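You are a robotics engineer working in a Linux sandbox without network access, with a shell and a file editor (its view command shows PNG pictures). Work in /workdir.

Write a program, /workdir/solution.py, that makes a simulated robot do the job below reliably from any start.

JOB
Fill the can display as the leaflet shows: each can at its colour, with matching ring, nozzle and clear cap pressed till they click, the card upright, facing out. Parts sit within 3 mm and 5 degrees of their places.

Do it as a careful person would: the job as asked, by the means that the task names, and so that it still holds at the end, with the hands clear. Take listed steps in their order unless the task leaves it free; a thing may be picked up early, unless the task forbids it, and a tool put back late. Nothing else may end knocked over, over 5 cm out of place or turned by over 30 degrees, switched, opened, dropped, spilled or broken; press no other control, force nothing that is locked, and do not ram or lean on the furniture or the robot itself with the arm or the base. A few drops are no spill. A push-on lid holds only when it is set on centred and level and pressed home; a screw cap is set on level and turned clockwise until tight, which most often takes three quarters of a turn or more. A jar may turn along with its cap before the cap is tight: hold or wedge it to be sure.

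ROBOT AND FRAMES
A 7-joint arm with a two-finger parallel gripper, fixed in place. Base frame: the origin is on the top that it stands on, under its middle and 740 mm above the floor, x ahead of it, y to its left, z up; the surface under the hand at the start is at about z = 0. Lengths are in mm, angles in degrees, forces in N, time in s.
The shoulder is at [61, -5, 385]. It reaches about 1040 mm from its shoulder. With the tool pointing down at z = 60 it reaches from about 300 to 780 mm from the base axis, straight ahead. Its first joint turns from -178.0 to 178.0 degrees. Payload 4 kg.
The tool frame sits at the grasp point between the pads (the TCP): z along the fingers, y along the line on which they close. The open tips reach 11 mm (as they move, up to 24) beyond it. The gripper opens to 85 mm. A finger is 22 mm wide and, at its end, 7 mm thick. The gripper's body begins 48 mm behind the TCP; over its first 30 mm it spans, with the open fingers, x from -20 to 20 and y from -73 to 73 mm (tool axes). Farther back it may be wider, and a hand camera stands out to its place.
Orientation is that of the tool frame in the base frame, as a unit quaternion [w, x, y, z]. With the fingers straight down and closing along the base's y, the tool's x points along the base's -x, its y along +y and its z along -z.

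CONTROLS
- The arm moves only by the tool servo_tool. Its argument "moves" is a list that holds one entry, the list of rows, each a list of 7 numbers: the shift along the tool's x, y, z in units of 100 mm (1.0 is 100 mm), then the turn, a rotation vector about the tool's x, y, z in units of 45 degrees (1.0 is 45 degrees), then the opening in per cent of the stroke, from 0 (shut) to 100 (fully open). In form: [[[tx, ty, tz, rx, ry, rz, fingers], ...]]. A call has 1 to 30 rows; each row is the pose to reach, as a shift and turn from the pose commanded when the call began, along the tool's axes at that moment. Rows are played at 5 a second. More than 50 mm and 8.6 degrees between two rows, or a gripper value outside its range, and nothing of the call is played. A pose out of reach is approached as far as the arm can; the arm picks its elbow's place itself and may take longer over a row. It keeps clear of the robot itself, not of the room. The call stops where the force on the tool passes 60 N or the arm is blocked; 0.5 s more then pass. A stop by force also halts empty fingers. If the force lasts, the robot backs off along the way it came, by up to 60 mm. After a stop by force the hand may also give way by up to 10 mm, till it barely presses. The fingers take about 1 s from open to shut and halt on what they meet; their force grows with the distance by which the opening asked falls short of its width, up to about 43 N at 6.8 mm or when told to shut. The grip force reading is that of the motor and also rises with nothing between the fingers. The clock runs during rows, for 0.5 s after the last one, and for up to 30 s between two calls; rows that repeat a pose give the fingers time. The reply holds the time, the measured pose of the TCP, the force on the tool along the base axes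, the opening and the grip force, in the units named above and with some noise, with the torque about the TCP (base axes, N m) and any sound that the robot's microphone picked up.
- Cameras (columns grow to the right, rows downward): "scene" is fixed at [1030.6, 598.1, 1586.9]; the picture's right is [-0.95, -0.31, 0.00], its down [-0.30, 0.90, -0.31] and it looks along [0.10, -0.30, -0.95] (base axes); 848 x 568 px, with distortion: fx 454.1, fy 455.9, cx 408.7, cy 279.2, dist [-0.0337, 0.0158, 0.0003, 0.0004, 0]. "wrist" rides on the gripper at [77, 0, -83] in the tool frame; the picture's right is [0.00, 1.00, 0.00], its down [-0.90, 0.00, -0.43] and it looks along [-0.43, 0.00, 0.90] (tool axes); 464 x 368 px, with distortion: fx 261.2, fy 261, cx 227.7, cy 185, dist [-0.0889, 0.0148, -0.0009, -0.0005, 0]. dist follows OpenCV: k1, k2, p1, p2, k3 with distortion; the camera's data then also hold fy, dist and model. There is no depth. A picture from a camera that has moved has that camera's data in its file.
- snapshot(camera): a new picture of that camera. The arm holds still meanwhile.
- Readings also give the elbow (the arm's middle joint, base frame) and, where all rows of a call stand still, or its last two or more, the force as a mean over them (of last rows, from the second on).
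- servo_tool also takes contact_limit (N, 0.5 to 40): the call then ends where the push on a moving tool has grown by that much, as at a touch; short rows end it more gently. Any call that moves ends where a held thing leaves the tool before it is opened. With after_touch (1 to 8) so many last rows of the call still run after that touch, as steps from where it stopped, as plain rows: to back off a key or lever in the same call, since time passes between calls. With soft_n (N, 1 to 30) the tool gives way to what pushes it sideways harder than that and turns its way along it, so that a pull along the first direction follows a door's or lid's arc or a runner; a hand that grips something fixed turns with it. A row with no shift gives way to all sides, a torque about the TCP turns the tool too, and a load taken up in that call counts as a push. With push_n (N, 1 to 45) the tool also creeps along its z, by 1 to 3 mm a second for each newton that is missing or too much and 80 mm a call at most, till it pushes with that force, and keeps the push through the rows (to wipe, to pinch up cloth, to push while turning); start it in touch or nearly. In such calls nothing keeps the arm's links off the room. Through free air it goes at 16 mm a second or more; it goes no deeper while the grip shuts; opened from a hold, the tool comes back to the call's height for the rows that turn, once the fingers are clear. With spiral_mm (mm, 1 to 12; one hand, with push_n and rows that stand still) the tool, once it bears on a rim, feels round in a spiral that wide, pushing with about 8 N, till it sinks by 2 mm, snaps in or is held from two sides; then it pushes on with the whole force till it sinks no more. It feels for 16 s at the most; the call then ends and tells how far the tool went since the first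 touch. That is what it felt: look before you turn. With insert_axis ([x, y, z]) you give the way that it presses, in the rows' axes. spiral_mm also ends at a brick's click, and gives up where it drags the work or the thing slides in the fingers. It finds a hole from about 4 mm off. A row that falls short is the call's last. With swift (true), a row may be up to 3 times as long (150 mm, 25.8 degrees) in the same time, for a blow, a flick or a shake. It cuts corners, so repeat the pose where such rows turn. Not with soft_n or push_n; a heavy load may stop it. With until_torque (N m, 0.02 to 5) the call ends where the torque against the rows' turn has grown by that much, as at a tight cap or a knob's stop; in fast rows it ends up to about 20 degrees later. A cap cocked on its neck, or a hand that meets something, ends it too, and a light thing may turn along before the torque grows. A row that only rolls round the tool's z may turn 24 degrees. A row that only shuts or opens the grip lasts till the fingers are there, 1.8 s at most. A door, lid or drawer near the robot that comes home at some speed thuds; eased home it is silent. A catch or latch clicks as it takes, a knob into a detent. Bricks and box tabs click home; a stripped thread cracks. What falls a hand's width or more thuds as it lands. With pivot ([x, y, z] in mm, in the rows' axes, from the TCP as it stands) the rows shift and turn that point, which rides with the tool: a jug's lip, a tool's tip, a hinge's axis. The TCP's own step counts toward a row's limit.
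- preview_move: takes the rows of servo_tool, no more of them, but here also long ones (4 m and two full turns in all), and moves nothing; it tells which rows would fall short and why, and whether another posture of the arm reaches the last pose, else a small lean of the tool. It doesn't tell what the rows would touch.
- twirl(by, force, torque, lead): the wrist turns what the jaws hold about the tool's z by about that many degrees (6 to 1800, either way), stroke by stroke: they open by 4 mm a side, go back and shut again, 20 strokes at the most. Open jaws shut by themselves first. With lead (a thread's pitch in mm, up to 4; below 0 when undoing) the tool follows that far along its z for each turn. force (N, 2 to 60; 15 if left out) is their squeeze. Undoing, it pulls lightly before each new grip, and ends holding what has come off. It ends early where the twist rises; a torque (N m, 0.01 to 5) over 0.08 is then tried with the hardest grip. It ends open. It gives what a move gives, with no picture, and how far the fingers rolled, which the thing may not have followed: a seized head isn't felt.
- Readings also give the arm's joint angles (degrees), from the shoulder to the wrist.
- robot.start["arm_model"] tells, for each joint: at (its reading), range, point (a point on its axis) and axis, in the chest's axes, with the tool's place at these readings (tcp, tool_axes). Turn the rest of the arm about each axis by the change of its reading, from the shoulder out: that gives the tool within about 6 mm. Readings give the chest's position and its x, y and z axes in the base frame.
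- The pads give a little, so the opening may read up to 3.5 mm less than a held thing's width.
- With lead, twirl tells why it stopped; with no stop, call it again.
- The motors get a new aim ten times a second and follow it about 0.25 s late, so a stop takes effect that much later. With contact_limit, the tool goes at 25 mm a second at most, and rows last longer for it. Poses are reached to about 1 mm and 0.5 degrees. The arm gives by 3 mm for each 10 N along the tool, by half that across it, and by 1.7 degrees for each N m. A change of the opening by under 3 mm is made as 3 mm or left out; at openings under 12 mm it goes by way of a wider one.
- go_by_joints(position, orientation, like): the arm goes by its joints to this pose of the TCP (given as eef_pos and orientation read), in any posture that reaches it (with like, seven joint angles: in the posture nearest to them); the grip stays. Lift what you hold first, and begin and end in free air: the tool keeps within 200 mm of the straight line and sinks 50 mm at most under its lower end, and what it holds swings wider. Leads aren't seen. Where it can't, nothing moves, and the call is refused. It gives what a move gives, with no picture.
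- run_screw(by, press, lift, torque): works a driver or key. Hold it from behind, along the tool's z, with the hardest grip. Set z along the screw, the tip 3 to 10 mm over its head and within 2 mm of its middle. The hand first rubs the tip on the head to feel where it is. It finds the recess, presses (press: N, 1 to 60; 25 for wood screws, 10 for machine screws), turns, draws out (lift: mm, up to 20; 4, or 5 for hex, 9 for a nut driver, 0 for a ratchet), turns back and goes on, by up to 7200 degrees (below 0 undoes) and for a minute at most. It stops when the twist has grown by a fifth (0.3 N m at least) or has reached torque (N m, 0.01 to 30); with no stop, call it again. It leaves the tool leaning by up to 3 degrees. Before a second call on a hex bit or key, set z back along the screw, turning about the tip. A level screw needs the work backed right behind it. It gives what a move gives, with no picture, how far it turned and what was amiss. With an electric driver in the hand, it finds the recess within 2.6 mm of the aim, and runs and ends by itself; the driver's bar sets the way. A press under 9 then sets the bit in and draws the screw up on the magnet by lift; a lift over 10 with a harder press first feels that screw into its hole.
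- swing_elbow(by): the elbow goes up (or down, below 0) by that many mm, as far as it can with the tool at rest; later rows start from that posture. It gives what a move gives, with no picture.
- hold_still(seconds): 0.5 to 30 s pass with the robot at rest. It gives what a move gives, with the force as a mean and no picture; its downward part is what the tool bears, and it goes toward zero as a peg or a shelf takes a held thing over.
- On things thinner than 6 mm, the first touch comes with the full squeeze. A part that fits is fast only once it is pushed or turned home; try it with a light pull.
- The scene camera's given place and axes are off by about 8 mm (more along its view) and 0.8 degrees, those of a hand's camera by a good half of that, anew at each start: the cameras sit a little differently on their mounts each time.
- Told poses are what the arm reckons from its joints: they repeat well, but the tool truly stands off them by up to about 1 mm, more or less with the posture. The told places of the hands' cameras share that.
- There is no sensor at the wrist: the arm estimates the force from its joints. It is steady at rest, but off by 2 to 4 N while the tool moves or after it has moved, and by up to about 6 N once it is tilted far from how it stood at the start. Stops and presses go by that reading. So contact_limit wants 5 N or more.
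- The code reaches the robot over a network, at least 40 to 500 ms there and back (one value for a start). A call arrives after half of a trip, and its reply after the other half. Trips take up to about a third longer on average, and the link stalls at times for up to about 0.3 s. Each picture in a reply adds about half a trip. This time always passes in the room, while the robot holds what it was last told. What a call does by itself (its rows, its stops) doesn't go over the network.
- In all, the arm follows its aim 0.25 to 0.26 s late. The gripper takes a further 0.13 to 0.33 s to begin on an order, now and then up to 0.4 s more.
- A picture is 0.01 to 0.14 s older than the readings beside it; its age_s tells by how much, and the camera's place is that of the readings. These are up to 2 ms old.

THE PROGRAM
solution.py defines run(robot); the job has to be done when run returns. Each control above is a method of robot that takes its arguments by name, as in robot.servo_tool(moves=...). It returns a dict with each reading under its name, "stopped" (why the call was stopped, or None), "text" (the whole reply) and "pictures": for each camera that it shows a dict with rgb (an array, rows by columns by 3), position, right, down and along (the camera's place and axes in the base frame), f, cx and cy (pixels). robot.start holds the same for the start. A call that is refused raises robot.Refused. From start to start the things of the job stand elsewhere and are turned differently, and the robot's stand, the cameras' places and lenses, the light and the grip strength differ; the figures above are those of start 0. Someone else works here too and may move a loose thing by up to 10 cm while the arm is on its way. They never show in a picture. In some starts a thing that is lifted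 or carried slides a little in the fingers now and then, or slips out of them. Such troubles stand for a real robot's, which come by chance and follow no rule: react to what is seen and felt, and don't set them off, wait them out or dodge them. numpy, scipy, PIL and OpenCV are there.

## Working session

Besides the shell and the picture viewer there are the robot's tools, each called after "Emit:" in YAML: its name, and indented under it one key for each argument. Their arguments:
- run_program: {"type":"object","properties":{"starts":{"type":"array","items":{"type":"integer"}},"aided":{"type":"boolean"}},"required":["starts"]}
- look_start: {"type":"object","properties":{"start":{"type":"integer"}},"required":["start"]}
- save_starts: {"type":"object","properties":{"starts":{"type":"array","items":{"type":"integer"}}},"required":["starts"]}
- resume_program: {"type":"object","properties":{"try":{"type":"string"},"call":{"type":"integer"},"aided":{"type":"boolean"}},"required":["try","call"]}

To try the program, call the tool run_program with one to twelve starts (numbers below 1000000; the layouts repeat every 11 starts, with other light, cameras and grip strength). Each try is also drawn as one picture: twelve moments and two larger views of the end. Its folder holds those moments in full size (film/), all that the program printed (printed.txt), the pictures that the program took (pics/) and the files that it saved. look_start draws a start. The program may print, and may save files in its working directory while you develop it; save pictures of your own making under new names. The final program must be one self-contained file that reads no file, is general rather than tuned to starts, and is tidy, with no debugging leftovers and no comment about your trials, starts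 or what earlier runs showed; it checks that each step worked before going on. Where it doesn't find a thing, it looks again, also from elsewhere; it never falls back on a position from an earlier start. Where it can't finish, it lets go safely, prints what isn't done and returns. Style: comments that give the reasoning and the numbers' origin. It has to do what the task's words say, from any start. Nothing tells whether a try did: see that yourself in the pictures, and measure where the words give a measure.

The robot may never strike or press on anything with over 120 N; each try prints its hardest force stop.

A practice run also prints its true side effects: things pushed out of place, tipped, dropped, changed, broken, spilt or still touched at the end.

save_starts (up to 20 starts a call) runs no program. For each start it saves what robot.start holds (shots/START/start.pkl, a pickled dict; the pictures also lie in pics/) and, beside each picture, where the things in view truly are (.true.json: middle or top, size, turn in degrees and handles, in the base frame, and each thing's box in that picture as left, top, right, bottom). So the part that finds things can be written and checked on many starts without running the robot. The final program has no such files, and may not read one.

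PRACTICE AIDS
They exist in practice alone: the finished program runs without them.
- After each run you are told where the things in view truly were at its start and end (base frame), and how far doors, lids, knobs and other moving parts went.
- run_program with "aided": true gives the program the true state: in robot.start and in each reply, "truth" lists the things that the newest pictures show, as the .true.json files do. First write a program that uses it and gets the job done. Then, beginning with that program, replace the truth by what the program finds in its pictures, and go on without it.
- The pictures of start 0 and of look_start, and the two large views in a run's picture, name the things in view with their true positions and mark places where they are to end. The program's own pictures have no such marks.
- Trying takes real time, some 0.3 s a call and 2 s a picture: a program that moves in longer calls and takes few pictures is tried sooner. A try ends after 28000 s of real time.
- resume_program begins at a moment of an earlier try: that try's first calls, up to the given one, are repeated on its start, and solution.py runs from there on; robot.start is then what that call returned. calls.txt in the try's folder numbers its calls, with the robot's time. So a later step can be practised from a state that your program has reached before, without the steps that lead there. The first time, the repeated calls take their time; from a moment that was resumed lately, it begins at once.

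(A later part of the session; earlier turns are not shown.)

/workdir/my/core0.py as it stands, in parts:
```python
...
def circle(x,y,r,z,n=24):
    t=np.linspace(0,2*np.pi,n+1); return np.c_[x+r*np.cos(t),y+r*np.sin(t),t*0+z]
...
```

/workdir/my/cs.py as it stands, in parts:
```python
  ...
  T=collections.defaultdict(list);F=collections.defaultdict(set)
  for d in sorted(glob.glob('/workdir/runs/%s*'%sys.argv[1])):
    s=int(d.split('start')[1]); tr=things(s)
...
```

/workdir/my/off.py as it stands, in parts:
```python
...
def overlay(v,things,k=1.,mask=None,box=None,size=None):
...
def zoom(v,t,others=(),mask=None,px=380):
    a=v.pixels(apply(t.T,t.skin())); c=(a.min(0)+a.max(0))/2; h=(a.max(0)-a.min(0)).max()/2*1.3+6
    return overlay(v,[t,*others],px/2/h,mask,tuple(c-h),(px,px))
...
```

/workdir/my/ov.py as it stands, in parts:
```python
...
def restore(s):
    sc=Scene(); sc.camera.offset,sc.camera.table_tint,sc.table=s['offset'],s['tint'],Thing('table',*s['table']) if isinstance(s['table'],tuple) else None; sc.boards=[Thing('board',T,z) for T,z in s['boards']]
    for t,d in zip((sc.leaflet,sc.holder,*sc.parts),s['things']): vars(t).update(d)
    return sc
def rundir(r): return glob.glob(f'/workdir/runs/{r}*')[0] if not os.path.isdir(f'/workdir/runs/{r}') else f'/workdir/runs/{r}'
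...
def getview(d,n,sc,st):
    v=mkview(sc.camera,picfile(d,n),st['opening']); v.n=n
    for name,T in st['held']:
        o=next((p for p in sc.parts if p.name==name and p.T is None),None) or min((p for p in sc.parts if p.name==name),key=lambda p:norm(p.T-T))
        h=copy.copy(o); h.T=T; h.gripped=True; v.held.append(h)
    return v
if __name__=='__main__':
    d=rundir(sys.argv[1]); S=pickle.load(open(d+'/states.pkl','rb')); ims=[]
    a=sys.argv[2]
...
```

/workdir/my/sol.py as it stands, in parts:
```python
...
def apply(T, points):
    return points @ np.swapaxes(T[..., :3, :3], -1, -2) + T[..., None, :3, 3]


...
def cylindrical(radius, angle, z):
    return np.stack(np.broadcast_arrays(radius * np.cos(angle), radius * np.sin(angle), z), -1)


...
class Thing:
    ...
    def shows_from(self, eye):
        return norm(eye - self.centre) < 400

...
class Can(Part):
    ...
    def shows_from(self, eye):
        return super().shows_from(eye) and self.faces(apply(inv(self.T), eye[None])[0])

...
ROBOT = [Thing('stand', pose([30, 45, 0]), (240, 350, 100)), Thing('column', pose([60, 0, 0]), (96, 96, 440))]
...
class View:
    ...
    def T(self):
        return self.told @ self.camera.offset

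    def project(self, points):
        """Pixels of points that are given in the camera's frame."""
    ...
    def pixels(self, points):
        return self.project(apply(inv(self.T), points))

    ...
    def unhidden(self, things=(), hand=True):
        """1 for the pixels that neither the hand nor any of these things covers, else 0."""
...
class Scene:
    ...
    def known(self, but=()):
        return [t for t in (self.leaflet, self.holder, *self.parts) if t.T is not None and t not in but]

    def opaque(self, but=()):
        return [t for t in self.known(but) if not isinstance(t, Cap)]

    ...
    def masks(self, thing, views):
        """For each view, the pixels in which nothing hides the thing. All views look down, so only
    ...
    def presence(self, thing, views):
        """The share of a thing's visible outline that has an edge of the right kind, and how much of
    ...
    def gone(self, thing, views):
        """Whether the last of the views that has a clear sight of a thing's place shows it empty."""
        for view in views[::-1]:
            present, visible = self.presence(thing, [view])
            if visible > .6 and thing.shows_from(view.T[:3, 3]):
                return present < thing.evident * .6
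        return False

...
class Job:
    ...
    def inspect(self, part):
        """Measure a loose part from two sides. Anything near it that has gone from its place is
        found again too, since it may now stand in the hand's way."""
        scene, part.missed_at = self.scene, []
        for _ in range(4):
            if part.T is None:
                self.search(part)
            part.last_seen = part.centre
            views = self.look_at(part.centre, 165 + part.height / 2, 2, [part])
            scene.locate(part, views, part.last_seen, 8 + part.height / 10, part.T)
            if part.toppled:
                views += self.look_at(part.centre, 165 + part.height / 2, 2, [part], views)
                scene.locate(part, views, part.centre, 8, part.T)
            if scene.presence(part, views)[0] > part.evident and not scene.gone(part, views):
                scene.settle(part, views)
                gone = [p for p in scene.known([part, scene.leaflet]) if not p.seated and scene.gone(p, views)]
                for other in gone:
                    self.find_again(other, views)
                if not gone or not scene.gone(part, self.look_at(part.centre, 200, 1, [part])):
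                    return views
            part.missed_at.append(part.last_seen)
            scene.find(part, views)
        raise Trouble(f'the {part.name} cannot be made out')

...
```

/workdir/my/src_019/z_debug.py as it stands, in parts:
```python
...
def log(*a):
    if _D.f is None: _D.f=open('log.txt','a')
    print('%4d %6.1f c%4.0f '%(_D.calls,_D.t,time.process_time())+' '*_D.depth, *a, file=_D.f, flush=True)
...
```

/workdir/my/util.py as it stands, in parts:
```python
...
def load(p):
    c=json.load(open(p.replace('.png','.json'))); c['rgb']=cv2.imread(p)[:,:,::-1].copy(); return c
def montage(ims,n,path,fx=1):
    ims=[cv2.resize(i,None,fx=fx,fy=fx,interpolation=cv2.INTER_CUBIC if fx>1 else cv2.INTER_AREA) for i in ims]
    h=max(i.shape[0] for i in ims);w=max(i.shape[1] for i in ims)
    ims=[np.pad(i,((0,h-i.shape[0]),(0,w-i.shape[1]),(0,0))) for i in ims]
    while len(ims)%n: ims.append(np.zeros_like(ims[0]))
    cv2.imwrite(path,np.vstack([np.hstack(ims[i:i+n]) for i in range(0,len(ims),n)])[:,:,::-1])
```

View /workdir/my/b.png

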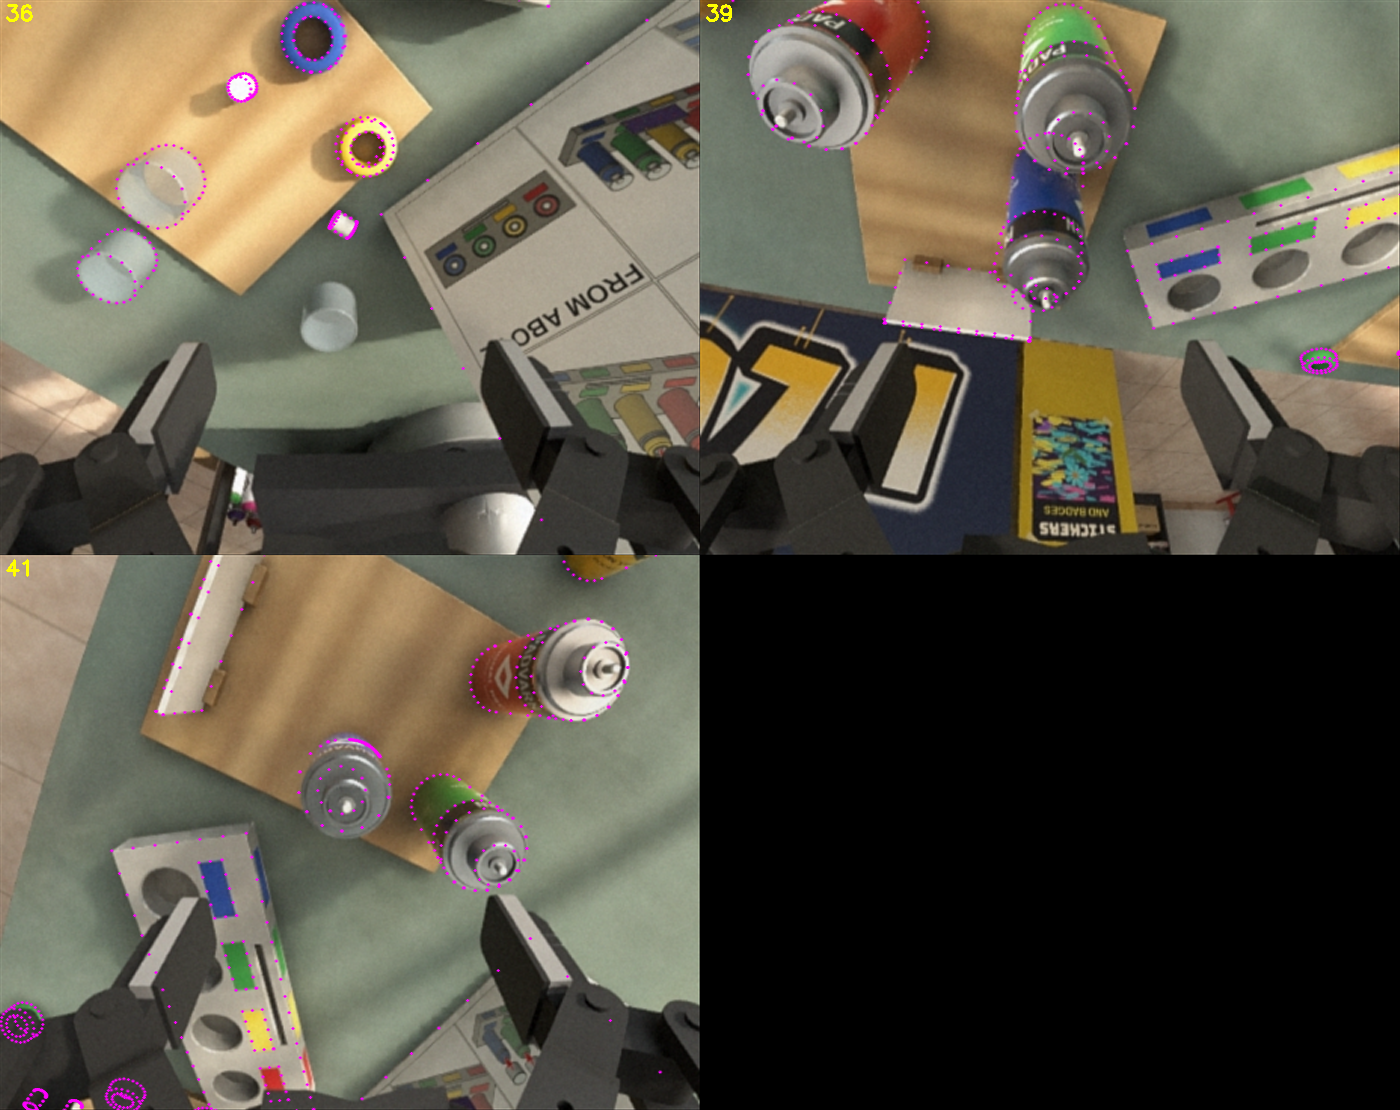

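View /workdir/my/a.png

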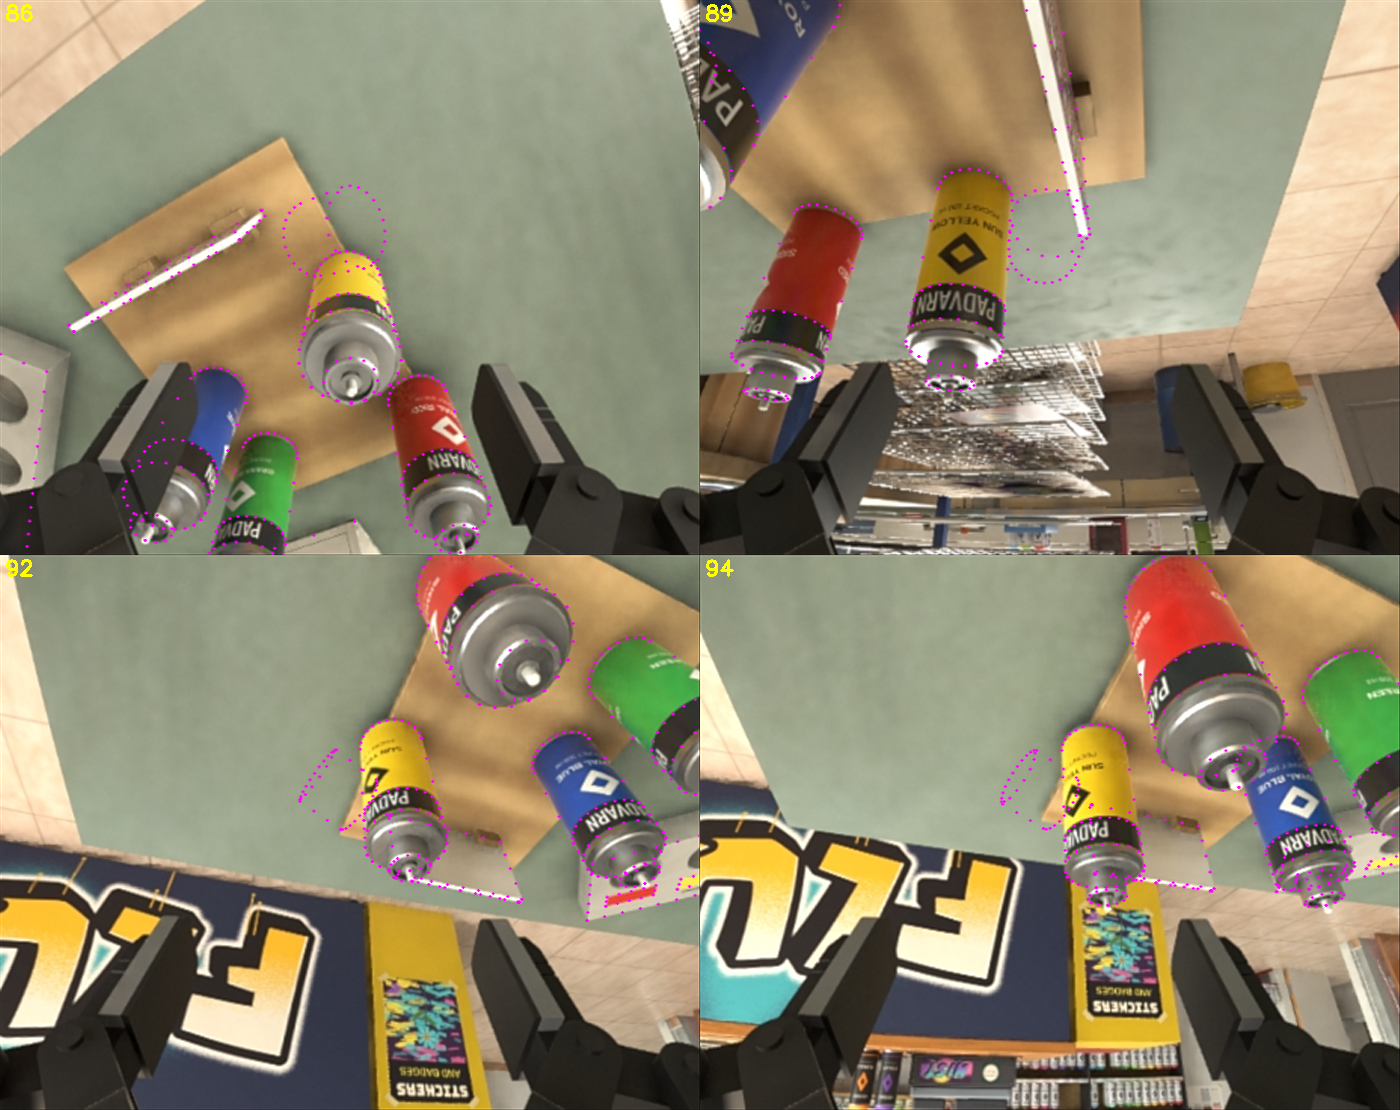

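```bash
cd /workdir/my; cat > t35.py <<'E'
from ov import *
d=rundir(sys.argv[1]); S=pickle.load(open(d+'/states.pkl','rb')); last=int(sys.argv[2]); P=np.array([float(x) for x in sys.argv[3].split(',')])
sc=restore(S[min(n for n in S if n>last)]); ims=[]
for n in sorted(S):
    if n>last: break
    v=getview(d,n,sc,S[n]); p=v.pixels(P[None])[0]
    if 0<p[0]<464 and 0<p[1]<368:
        m=v.unhidden(sc.opaque()+ROBOT)
        im=overlay(v,sc.known(),2.,m,tuple(p-85),(340,340)); cv2.putText(im,'%d d%.0f'%(n,norm(P-v.T[:3,3])),(5,20),0,.7,(255,255,0),2); ims.append(im)
montage(ims,4,'/workdir/my/a.png')
E
python t35.py 019_start25 37 160,203,19; awk '$1<=37' ../runs/019_start25/log.txt | grep "cand cap" | cut -c1-100
```

```text
  35   66.0 c  30      cand cap [173. 462.  20.] t1 s522 p0.93 v4.0
  35   66.0 c  30      cand cap [277. 471.  26.] t6 s941 p0.96 v4.0
  35   66.0 c  30      cand cap [313. 530.  27.] t6 s782 p0.88 v4.0
  35   66.0 c  30      cand cap [158. 202.  20.] t2 s413 p0.84 v3.2
  35   66.0 c  31      cand cap [435. 496.  26.] t84 s434 p0.45 v3.6
  35   66.0 c  31      cand cap [861.  84.  24.] t90 s229 p0.32 v3.3
  35   66.0 c  32      cand cap [393. 536.  29.] t94 s364 p0.30 v3.9
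  35   66.0 c  32      cand cap [812. -52.  37.] t112 s116 p0.50 v1.6
  37   93.1 c  52      cand cap [173. 462.  20.] t1 s524 p0.88 v4.0
  37   93.1 c  52      cand cap [277. 470.  27.] t6 s923 p0.95 v4.0
  37   93.1 c  52      cand cap [313. 530.  27.] t6 s841 p0.94 v4.0
  37   93.1 c  52      cand cap [158. 203.  19.] t5 s447 p0.84 v3.3
  37   93.1 c  53      cand cap [861.  84.  24.] t90 s228 p0.32 v3.3
  37   93.1 c  53      cand cap [439. 499.  22.] t79 s342 p0.39 v4.0
  37   93.1 c  54      cand cap [812. -54.  35.] t112 s110 p0.50 v1.6
```

View /workdir/my/a.png

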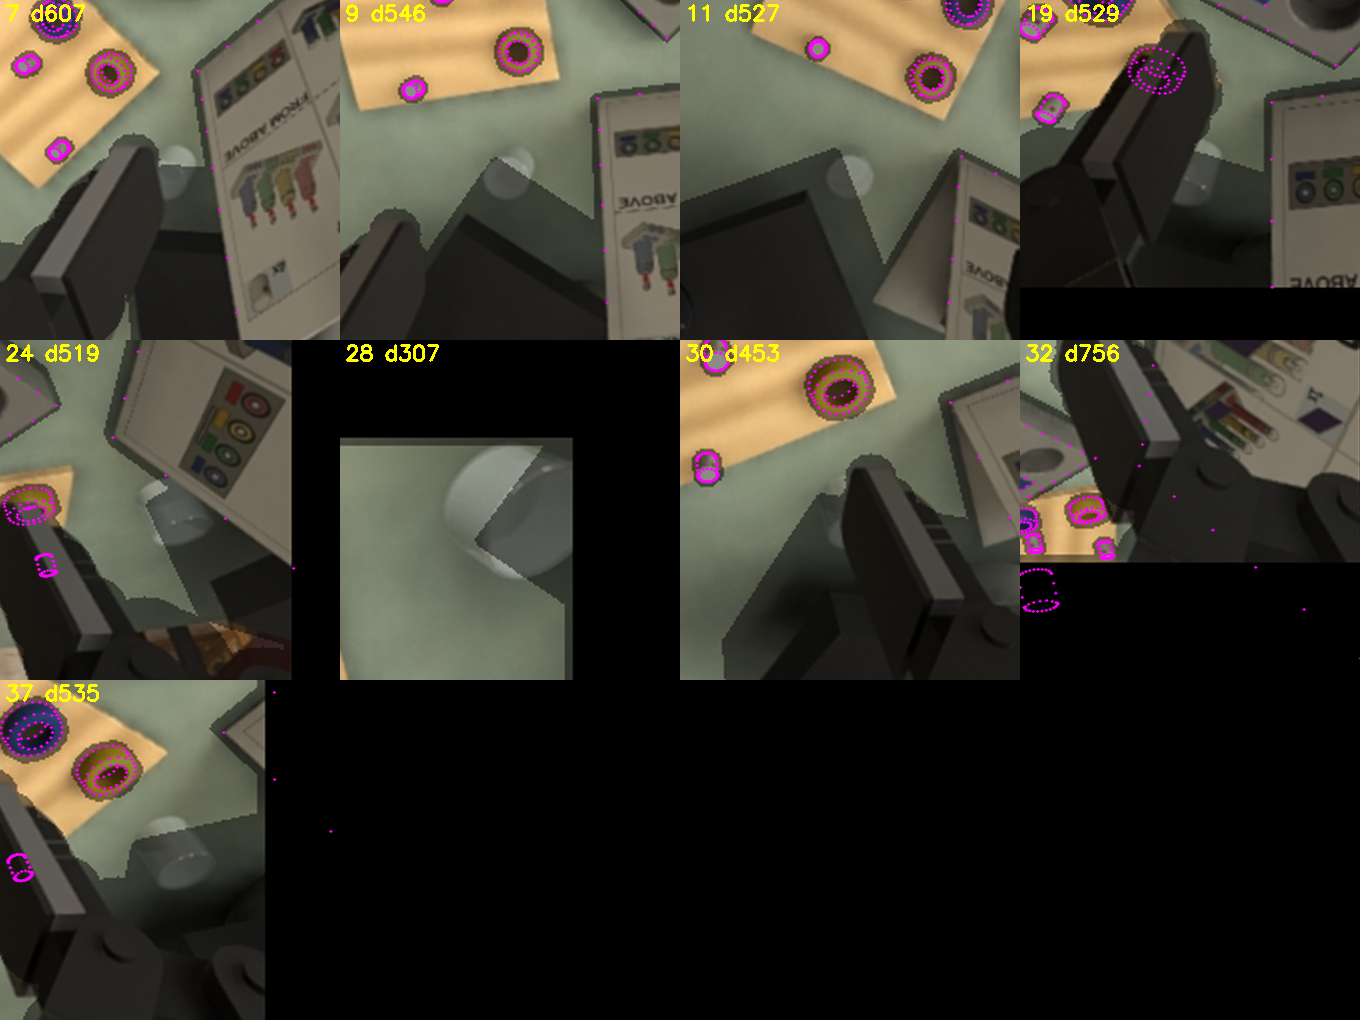

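```bash
cd /workdir/my; cat > t36.py <<'E'
from ov import *
ims=[]
def box(lo,hi):
    c=np.array(list(itertools.product(*zip(lo,hi))),float); L=[]
    for a,b in itertools.combinations(c,2):
        if (a!=b).sum()==1: L.append(np.linspace(a,b,30))
    return np.vstack(L)
B=box(eval(sys.argv[1]),eval(sys.argv[2]))
for r,ns in (('019_start25',(9,11)),('019_start16',(36,109,111,114))):
    d=rundir(r); S=pickle.load(open(d+'/states.pkl','rb')); sc=restore(S[max(S)])
    for n in ns:
        v=getview(d,n,sc,S[n]); v.rgb=np.uint8(255*(v.rgb/255)**.5); im=overlay(v,[],1.5)
        Q=apply(inv(v.T),B); 
        for p in v.project(Q[Q[:,2]>20])*1.5:
            if abs(p).max()<3000: cv2.circle(im,(int(p[0]),int(p[1])),1,(255,0,255),-1)
        cv2.putText(im,str(n),(5,20),0,.7,(255,255,0),2); ims.append(im)
montage(ims,2,'/workdir/my/a.png')
E
python t36.py "(-90,-130,0)" "(150,220,100)"
```

```text
(no output)
```

View /workdir/my/a.png

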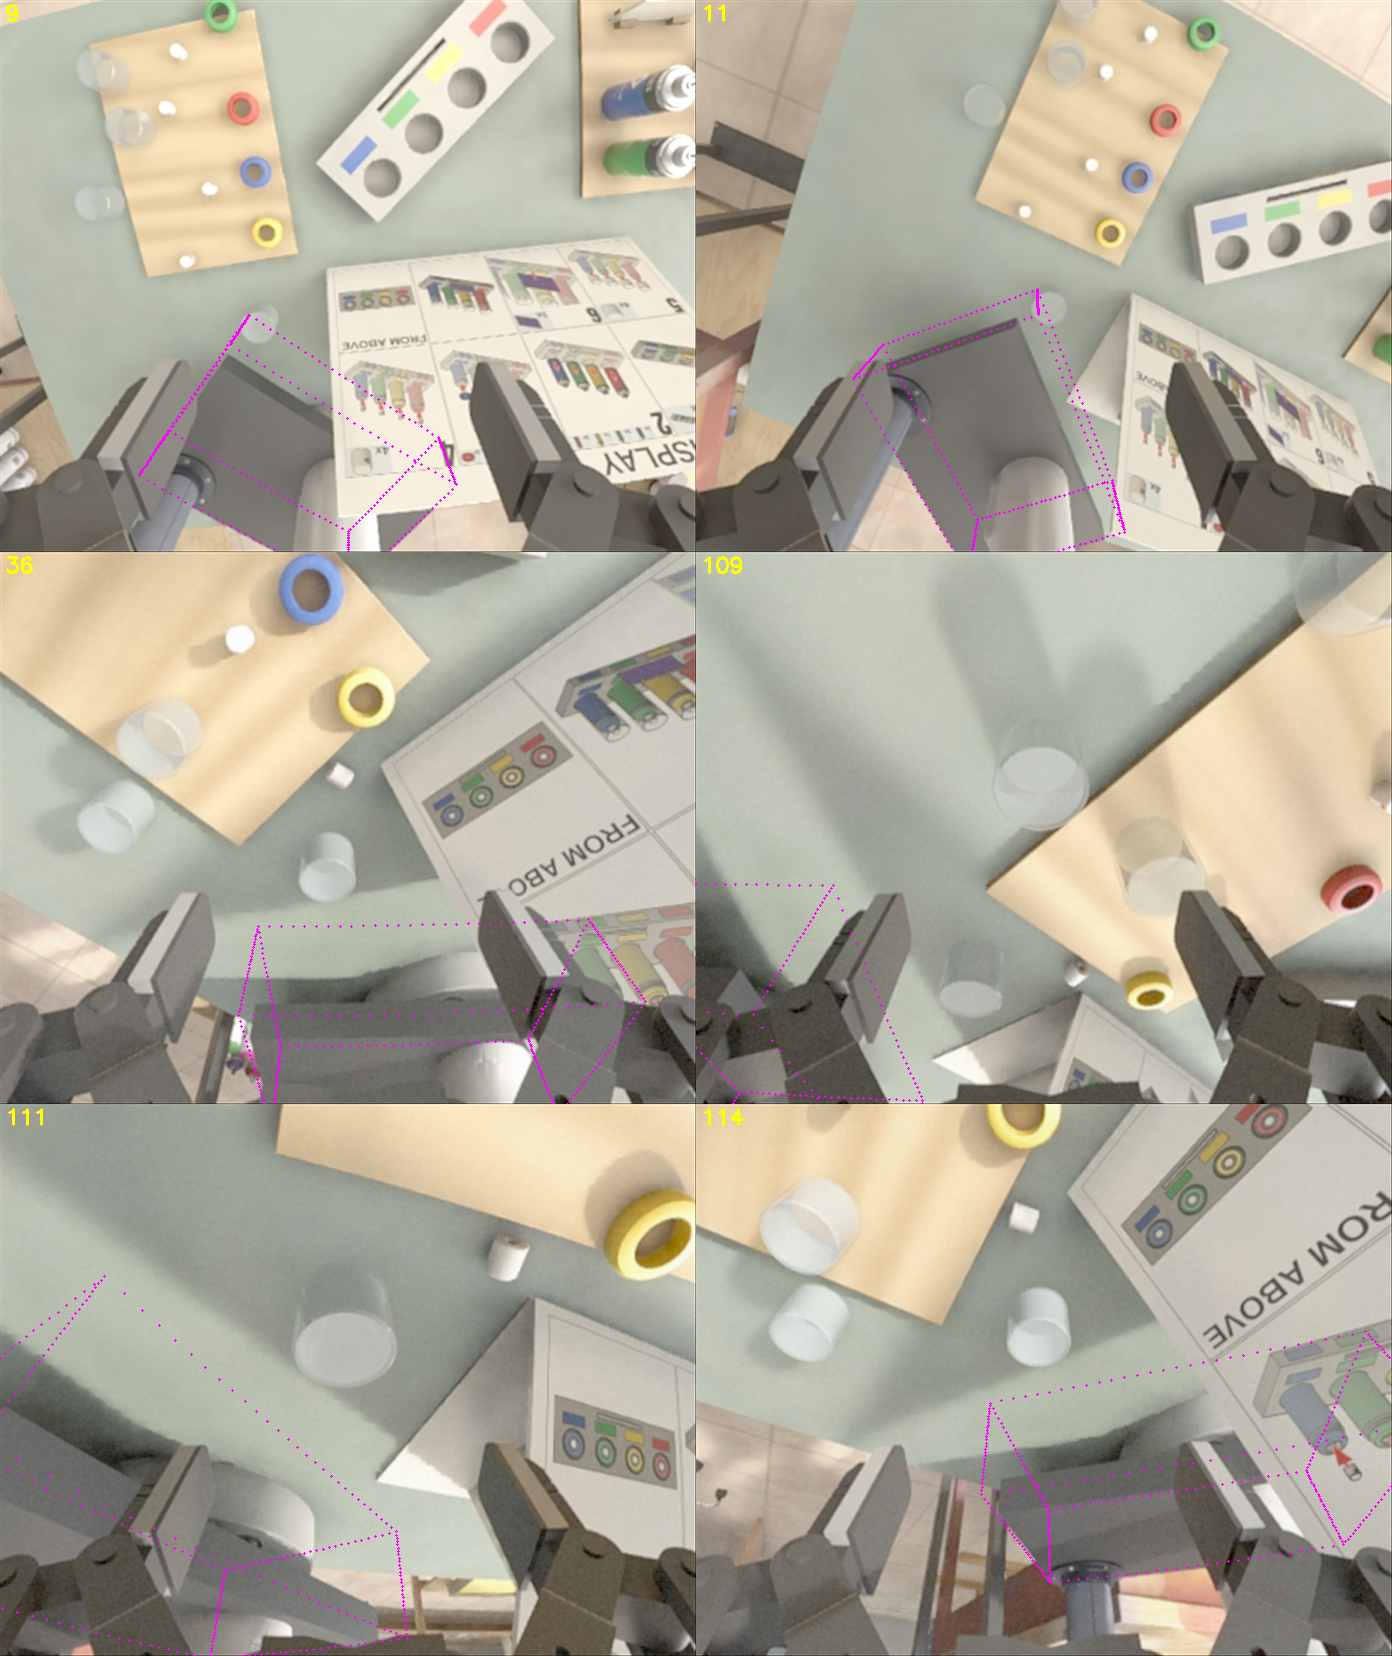

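```bash
cd /workdir/my; cat > t37.py <<'E'
from ov import *
from scipy.optimize import least_squares
obs={'top':[('019_start25',9,(226,357)),('019_start25',11,(1017-696,321)),('019_start16',36,(255,1003-552)),('019_start16',114,(1003-696,1480-1104))]}
vs={}
for r in ('019_start25','019_start16'):
    d=rundir(r); S=pickle.load(open(d+'/states.pkl','rb')); sc=restore(S[max(S)])
    for n in (9,11) if '25' in r else (36,111,114): vs[r,n]=getview(d,n,sc,S[n])
ims=[]
for (r,n),v in vs.items():
    v.rgb=np.uint8(255*np.clip(v.rgb/140,0,1)**.7)
    p=v.pixels(np.array([[125.,205,70]]))[0]
    im=overlay(v,[],5.,None,tuple(np.round(p)-45),(450,450)); print(r,n,np.round(p)-45)
    for z in (50,60,70,80,90,100):
        for x in (110,120,130):
            q=(v.pixels(np.array([[x,205.,z]]))[0]-(np.round(p)-45))*5
            cv2.circle(im,(int(q[0]),int(q[1])),1+(z==100)+(x==130),(255,0,255),-1)
    ims.append(im)
montage(ims,3,'/workdir/my/a.png')
E
python t37.py
```

```text
019_start25 9 [113. 192.]
019_start25 11 [173. 171.]
019_start16 36 [132. 255.]
019_start16 111 [-24. 165.]
019_start16 114 [164. 203.]
```

View /workdir/my/a.png

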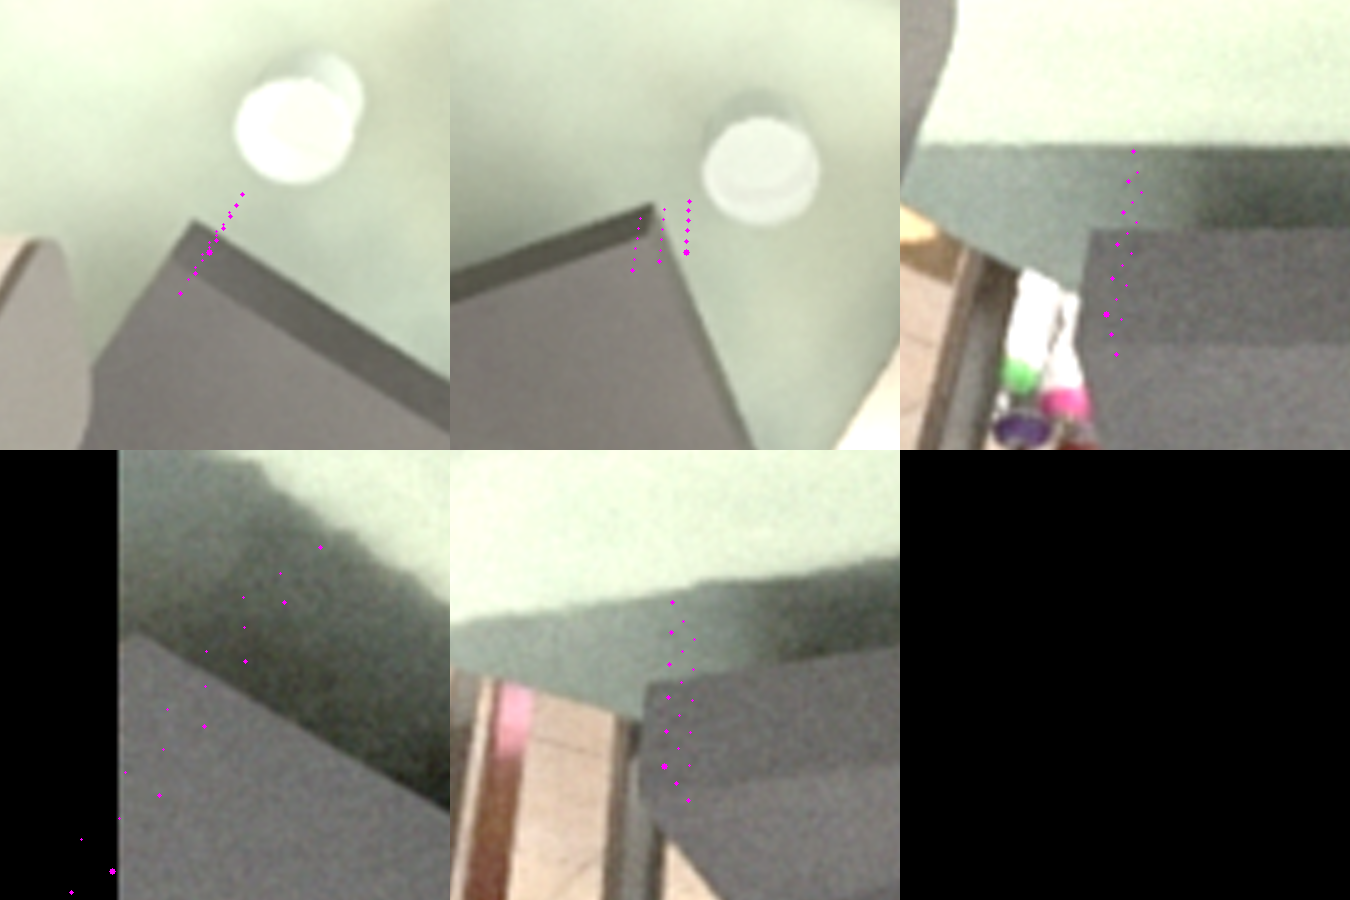

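```bash
cd /workdir/my; cat >> t37.py <<'E'
V=list(vs.values()); O=np.array([[113,192],[173,171],[132,255],[-24,165],[164,203]])
for px in ([(195,220),(205,203),(190,229),(135,182),(198,233)],[(168,262),(207,238),(178,344),None,(190,347)]):
    r=least_squares(lambda P:np.hstack([v.pixels(P[None])[0]-o-np.array(p)/5 for v,o,p in zip(V,O,px) if p]),[120,205,70]); print(r.x,r.fun)
E
python t37.py | tail -2; python - <<'E'
import re
s=open('/workdir/my/t36.py').read()
s=s.replace("B=box(eval(sys.argv[1]),eval(sys.argv[2]))","B=np.vstack([box(eval(sys.argv[1]),eval(sys.argv[2]))]+[cylindrical(float(sys.argv[3]),np.arange(0,6.3,.05),z) for z in (0,float(sys.argv[4]))])")
s=s.replace("(('019_start25',(9,11)),('019_start16',(36,109,111,114)))","(('019_start25',(11,)),('019_start16',(36,111,114)))")
open('/workdir/my/t36.py','w').write(s)
E
python t36.py "(-90,-120,50)" "(120,215,100)" 130 30
```

```text
[120.3 215.3  68.7] [-0.  -0.2 -0.3  0.1  0.3 -0.1  0.1  0.1 -0.5  0. ]
[121.7 214.1 103.4] [ 1.  -0.3 -0.7  0.6 -0.9 -0.1  0.2  0.1]
```

View /workdir/my/a.png

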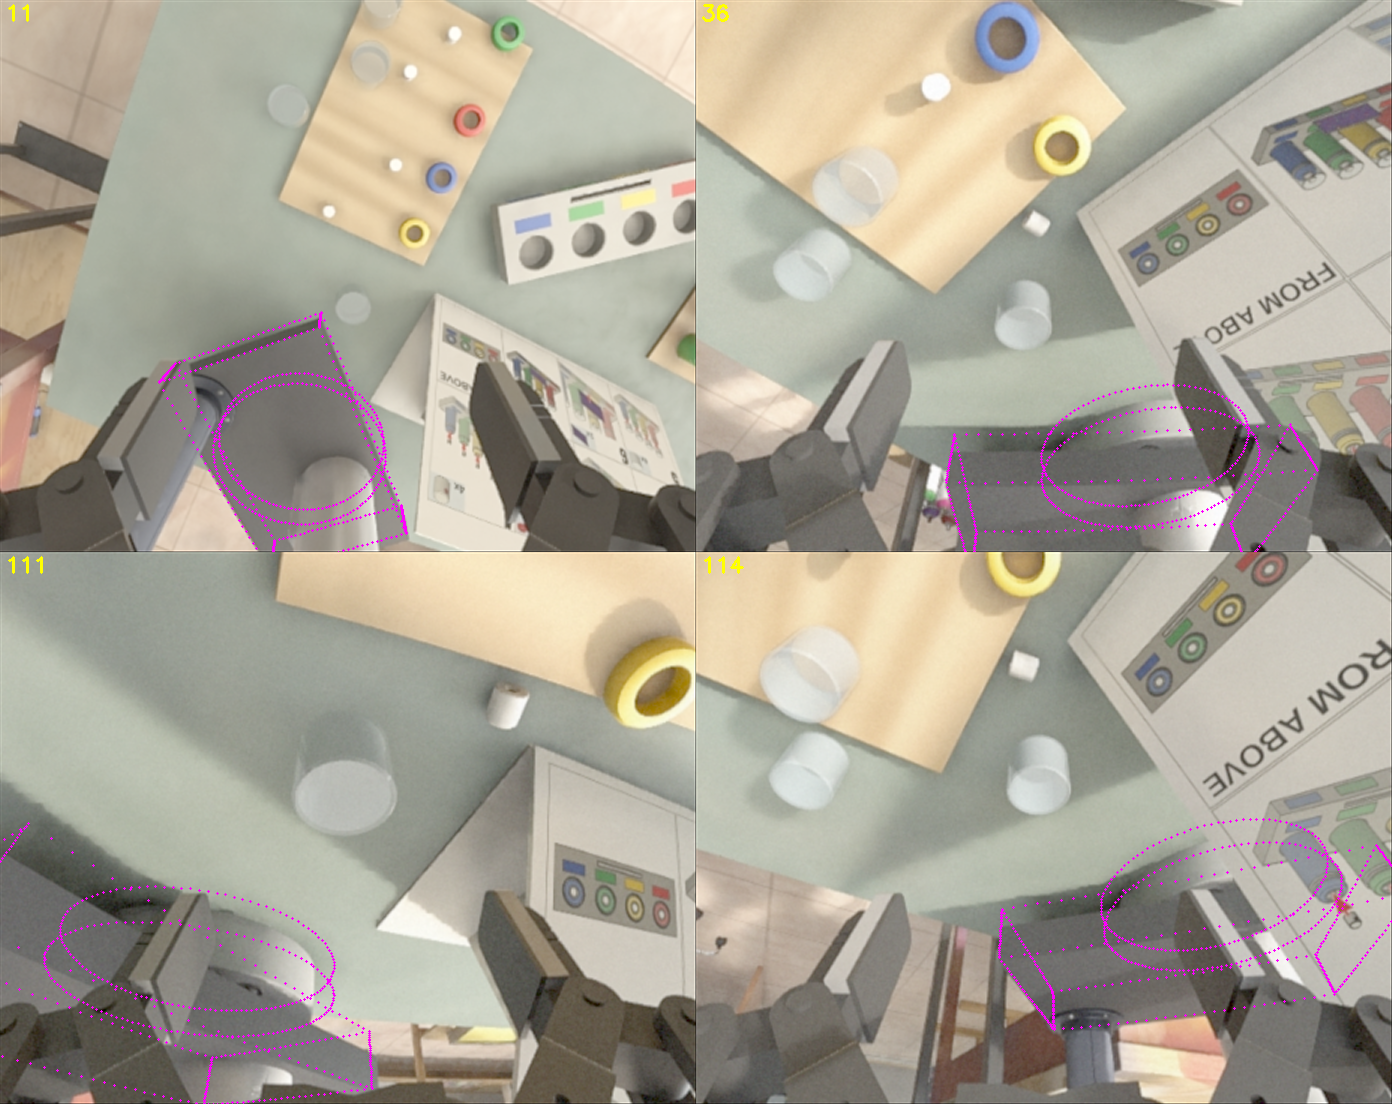

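```bash
cd /workdir/my; cat > t38.py <<'E'
from ov import *
import re
ims=[]
for d in sorted(glob.glob('/workdir/runs/%s*'%sys.argv[1])):
    if not os.path.exists(d+'/states.pkl'): continue
    S=pickle.load(open(d+'/states.pkl','rb'))
    for l in open(d+'/log.txt'):
        if '> find_again' in l:
            n=int(l.split()[0]); name=l.split('find_again')[1].strip(); ns=[k for k in sorted(S) if k<=n][-2:]
            sc=restore(S[ns[0]]); vs=[getview(d,k,sc,S[k]) for k in ns]
            for p in sc.known():
                if p.name==name and sc.gone(p,vs):
                    for v in vs:
                        pr,vi=sc.presence(p,[v])
                        if vi>.6 and p.shows_from(v.T[:3,3]):
                            im=zoom(v,p,mask=sc.masks(p,[v])[0],px=230); cv2.putText(im,'%s/%d p%.2f d%.0f'%(d.split('start')[1],v.n,pr,norm(p.centre-v.T[:3,3])),(3,15),0,.5,(255,255,0),1); ims.append(im)
montage(ims,6,'/workdir/my/a.png')
E
python t38.py 019
```

```text
(no output)
```

View /workdir/my/a.png

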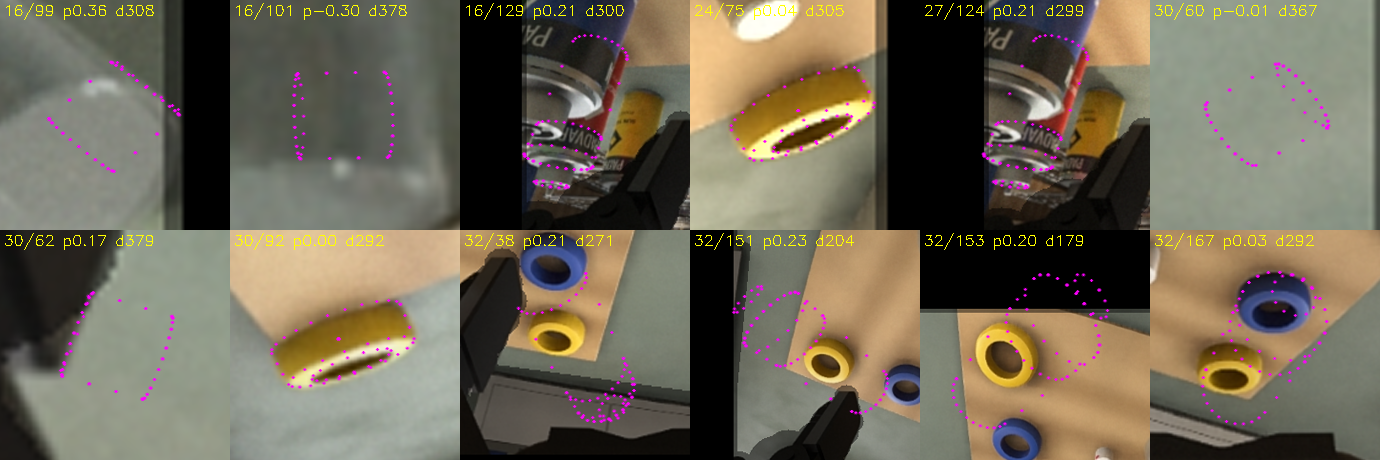

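```bash
cd /workdir/my; cat ed.py; grep -n "opaque\|ROBOT" src/*.py | cut -c1-170
```

```text
def sub(f,a,b,n=1):
    p='/workdir/my/src/'+[x for x in __import__('os').listdir('/workdir/my/src') if x.startswith(f)][0]; s=open(p).read()
    assert s.count(a)==n,(f,s.count(a),a[:80]); open(p,'w').write(s.replace(a,b))
def between(f,a,b,new):
    p='/workdir/my/src/'+[x for x in __import__('os').listdir('/workdir/my/src') if x.startswith(f)][0]; s=open(p).read()
    assert s.count(a)==1,(f,s.count(a),a[:80]); i=s.index(a); j=s.index(b,i+len(a)) if b else len(s); open(p,'w').write(s[:i]+new+s[j:])
src/c_armmodel.py:14:ROBOT = [Thing('stand', pose([30, 45, 0]), (240, 350, 100)), Thing('column', pose([60, 0, 0]), (96, 96, 440))]
src/e_scene.py:26:    def opaque(self, but=()):
src/e_scene.py:65:        higher, masks = [t for t in self.opaque([thing]) if t.top > thing.top + 2], []
src/e_scene.py:138:        masks = [view.unhidden(self.opaque([thing])) for view in views]
src/e_scene.py:205:        points, masks = chart_points(0, step=6), [view.unhidden(ROBOT) for view in views]
src/e_scene.py:211:        starts = starts[(self.inside_table(feet) > 0) & (ROBOT[0].distance(feet) > 40)]
src/e_scene.py:228:        hidden_by = self.opaque([holder] + riders)
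src/e_scene.py:265:        wood = (chart(views, 'wood', points, self.opaque()) > .3) & (self.inside_table(points) > -10)
src/e_scene.py:348:        hidden_by = self.opaque() + ROBOT
src/e_scene.py:366:            if waiting and all(t.distance(centre)[0] > part.width / 5 for t in self.known() + ROBOT):
src/f_arm.py:70:        for thing in self.scene.known(ignore) + ROBOT:
src/g_plan.py:65:        for thing in self.scene.opaque(subject):
src/g_plan.py:127:        room = np.min([t.distance(places + 15 * Z) for t in self.scene.known([part]) + ROBOT]
src/h_job.py:84:        places = [p for p in places if min(t.distance(p[None] + Z)[0] for t in self.scene.opaque() + ROBOT) > 0]
```

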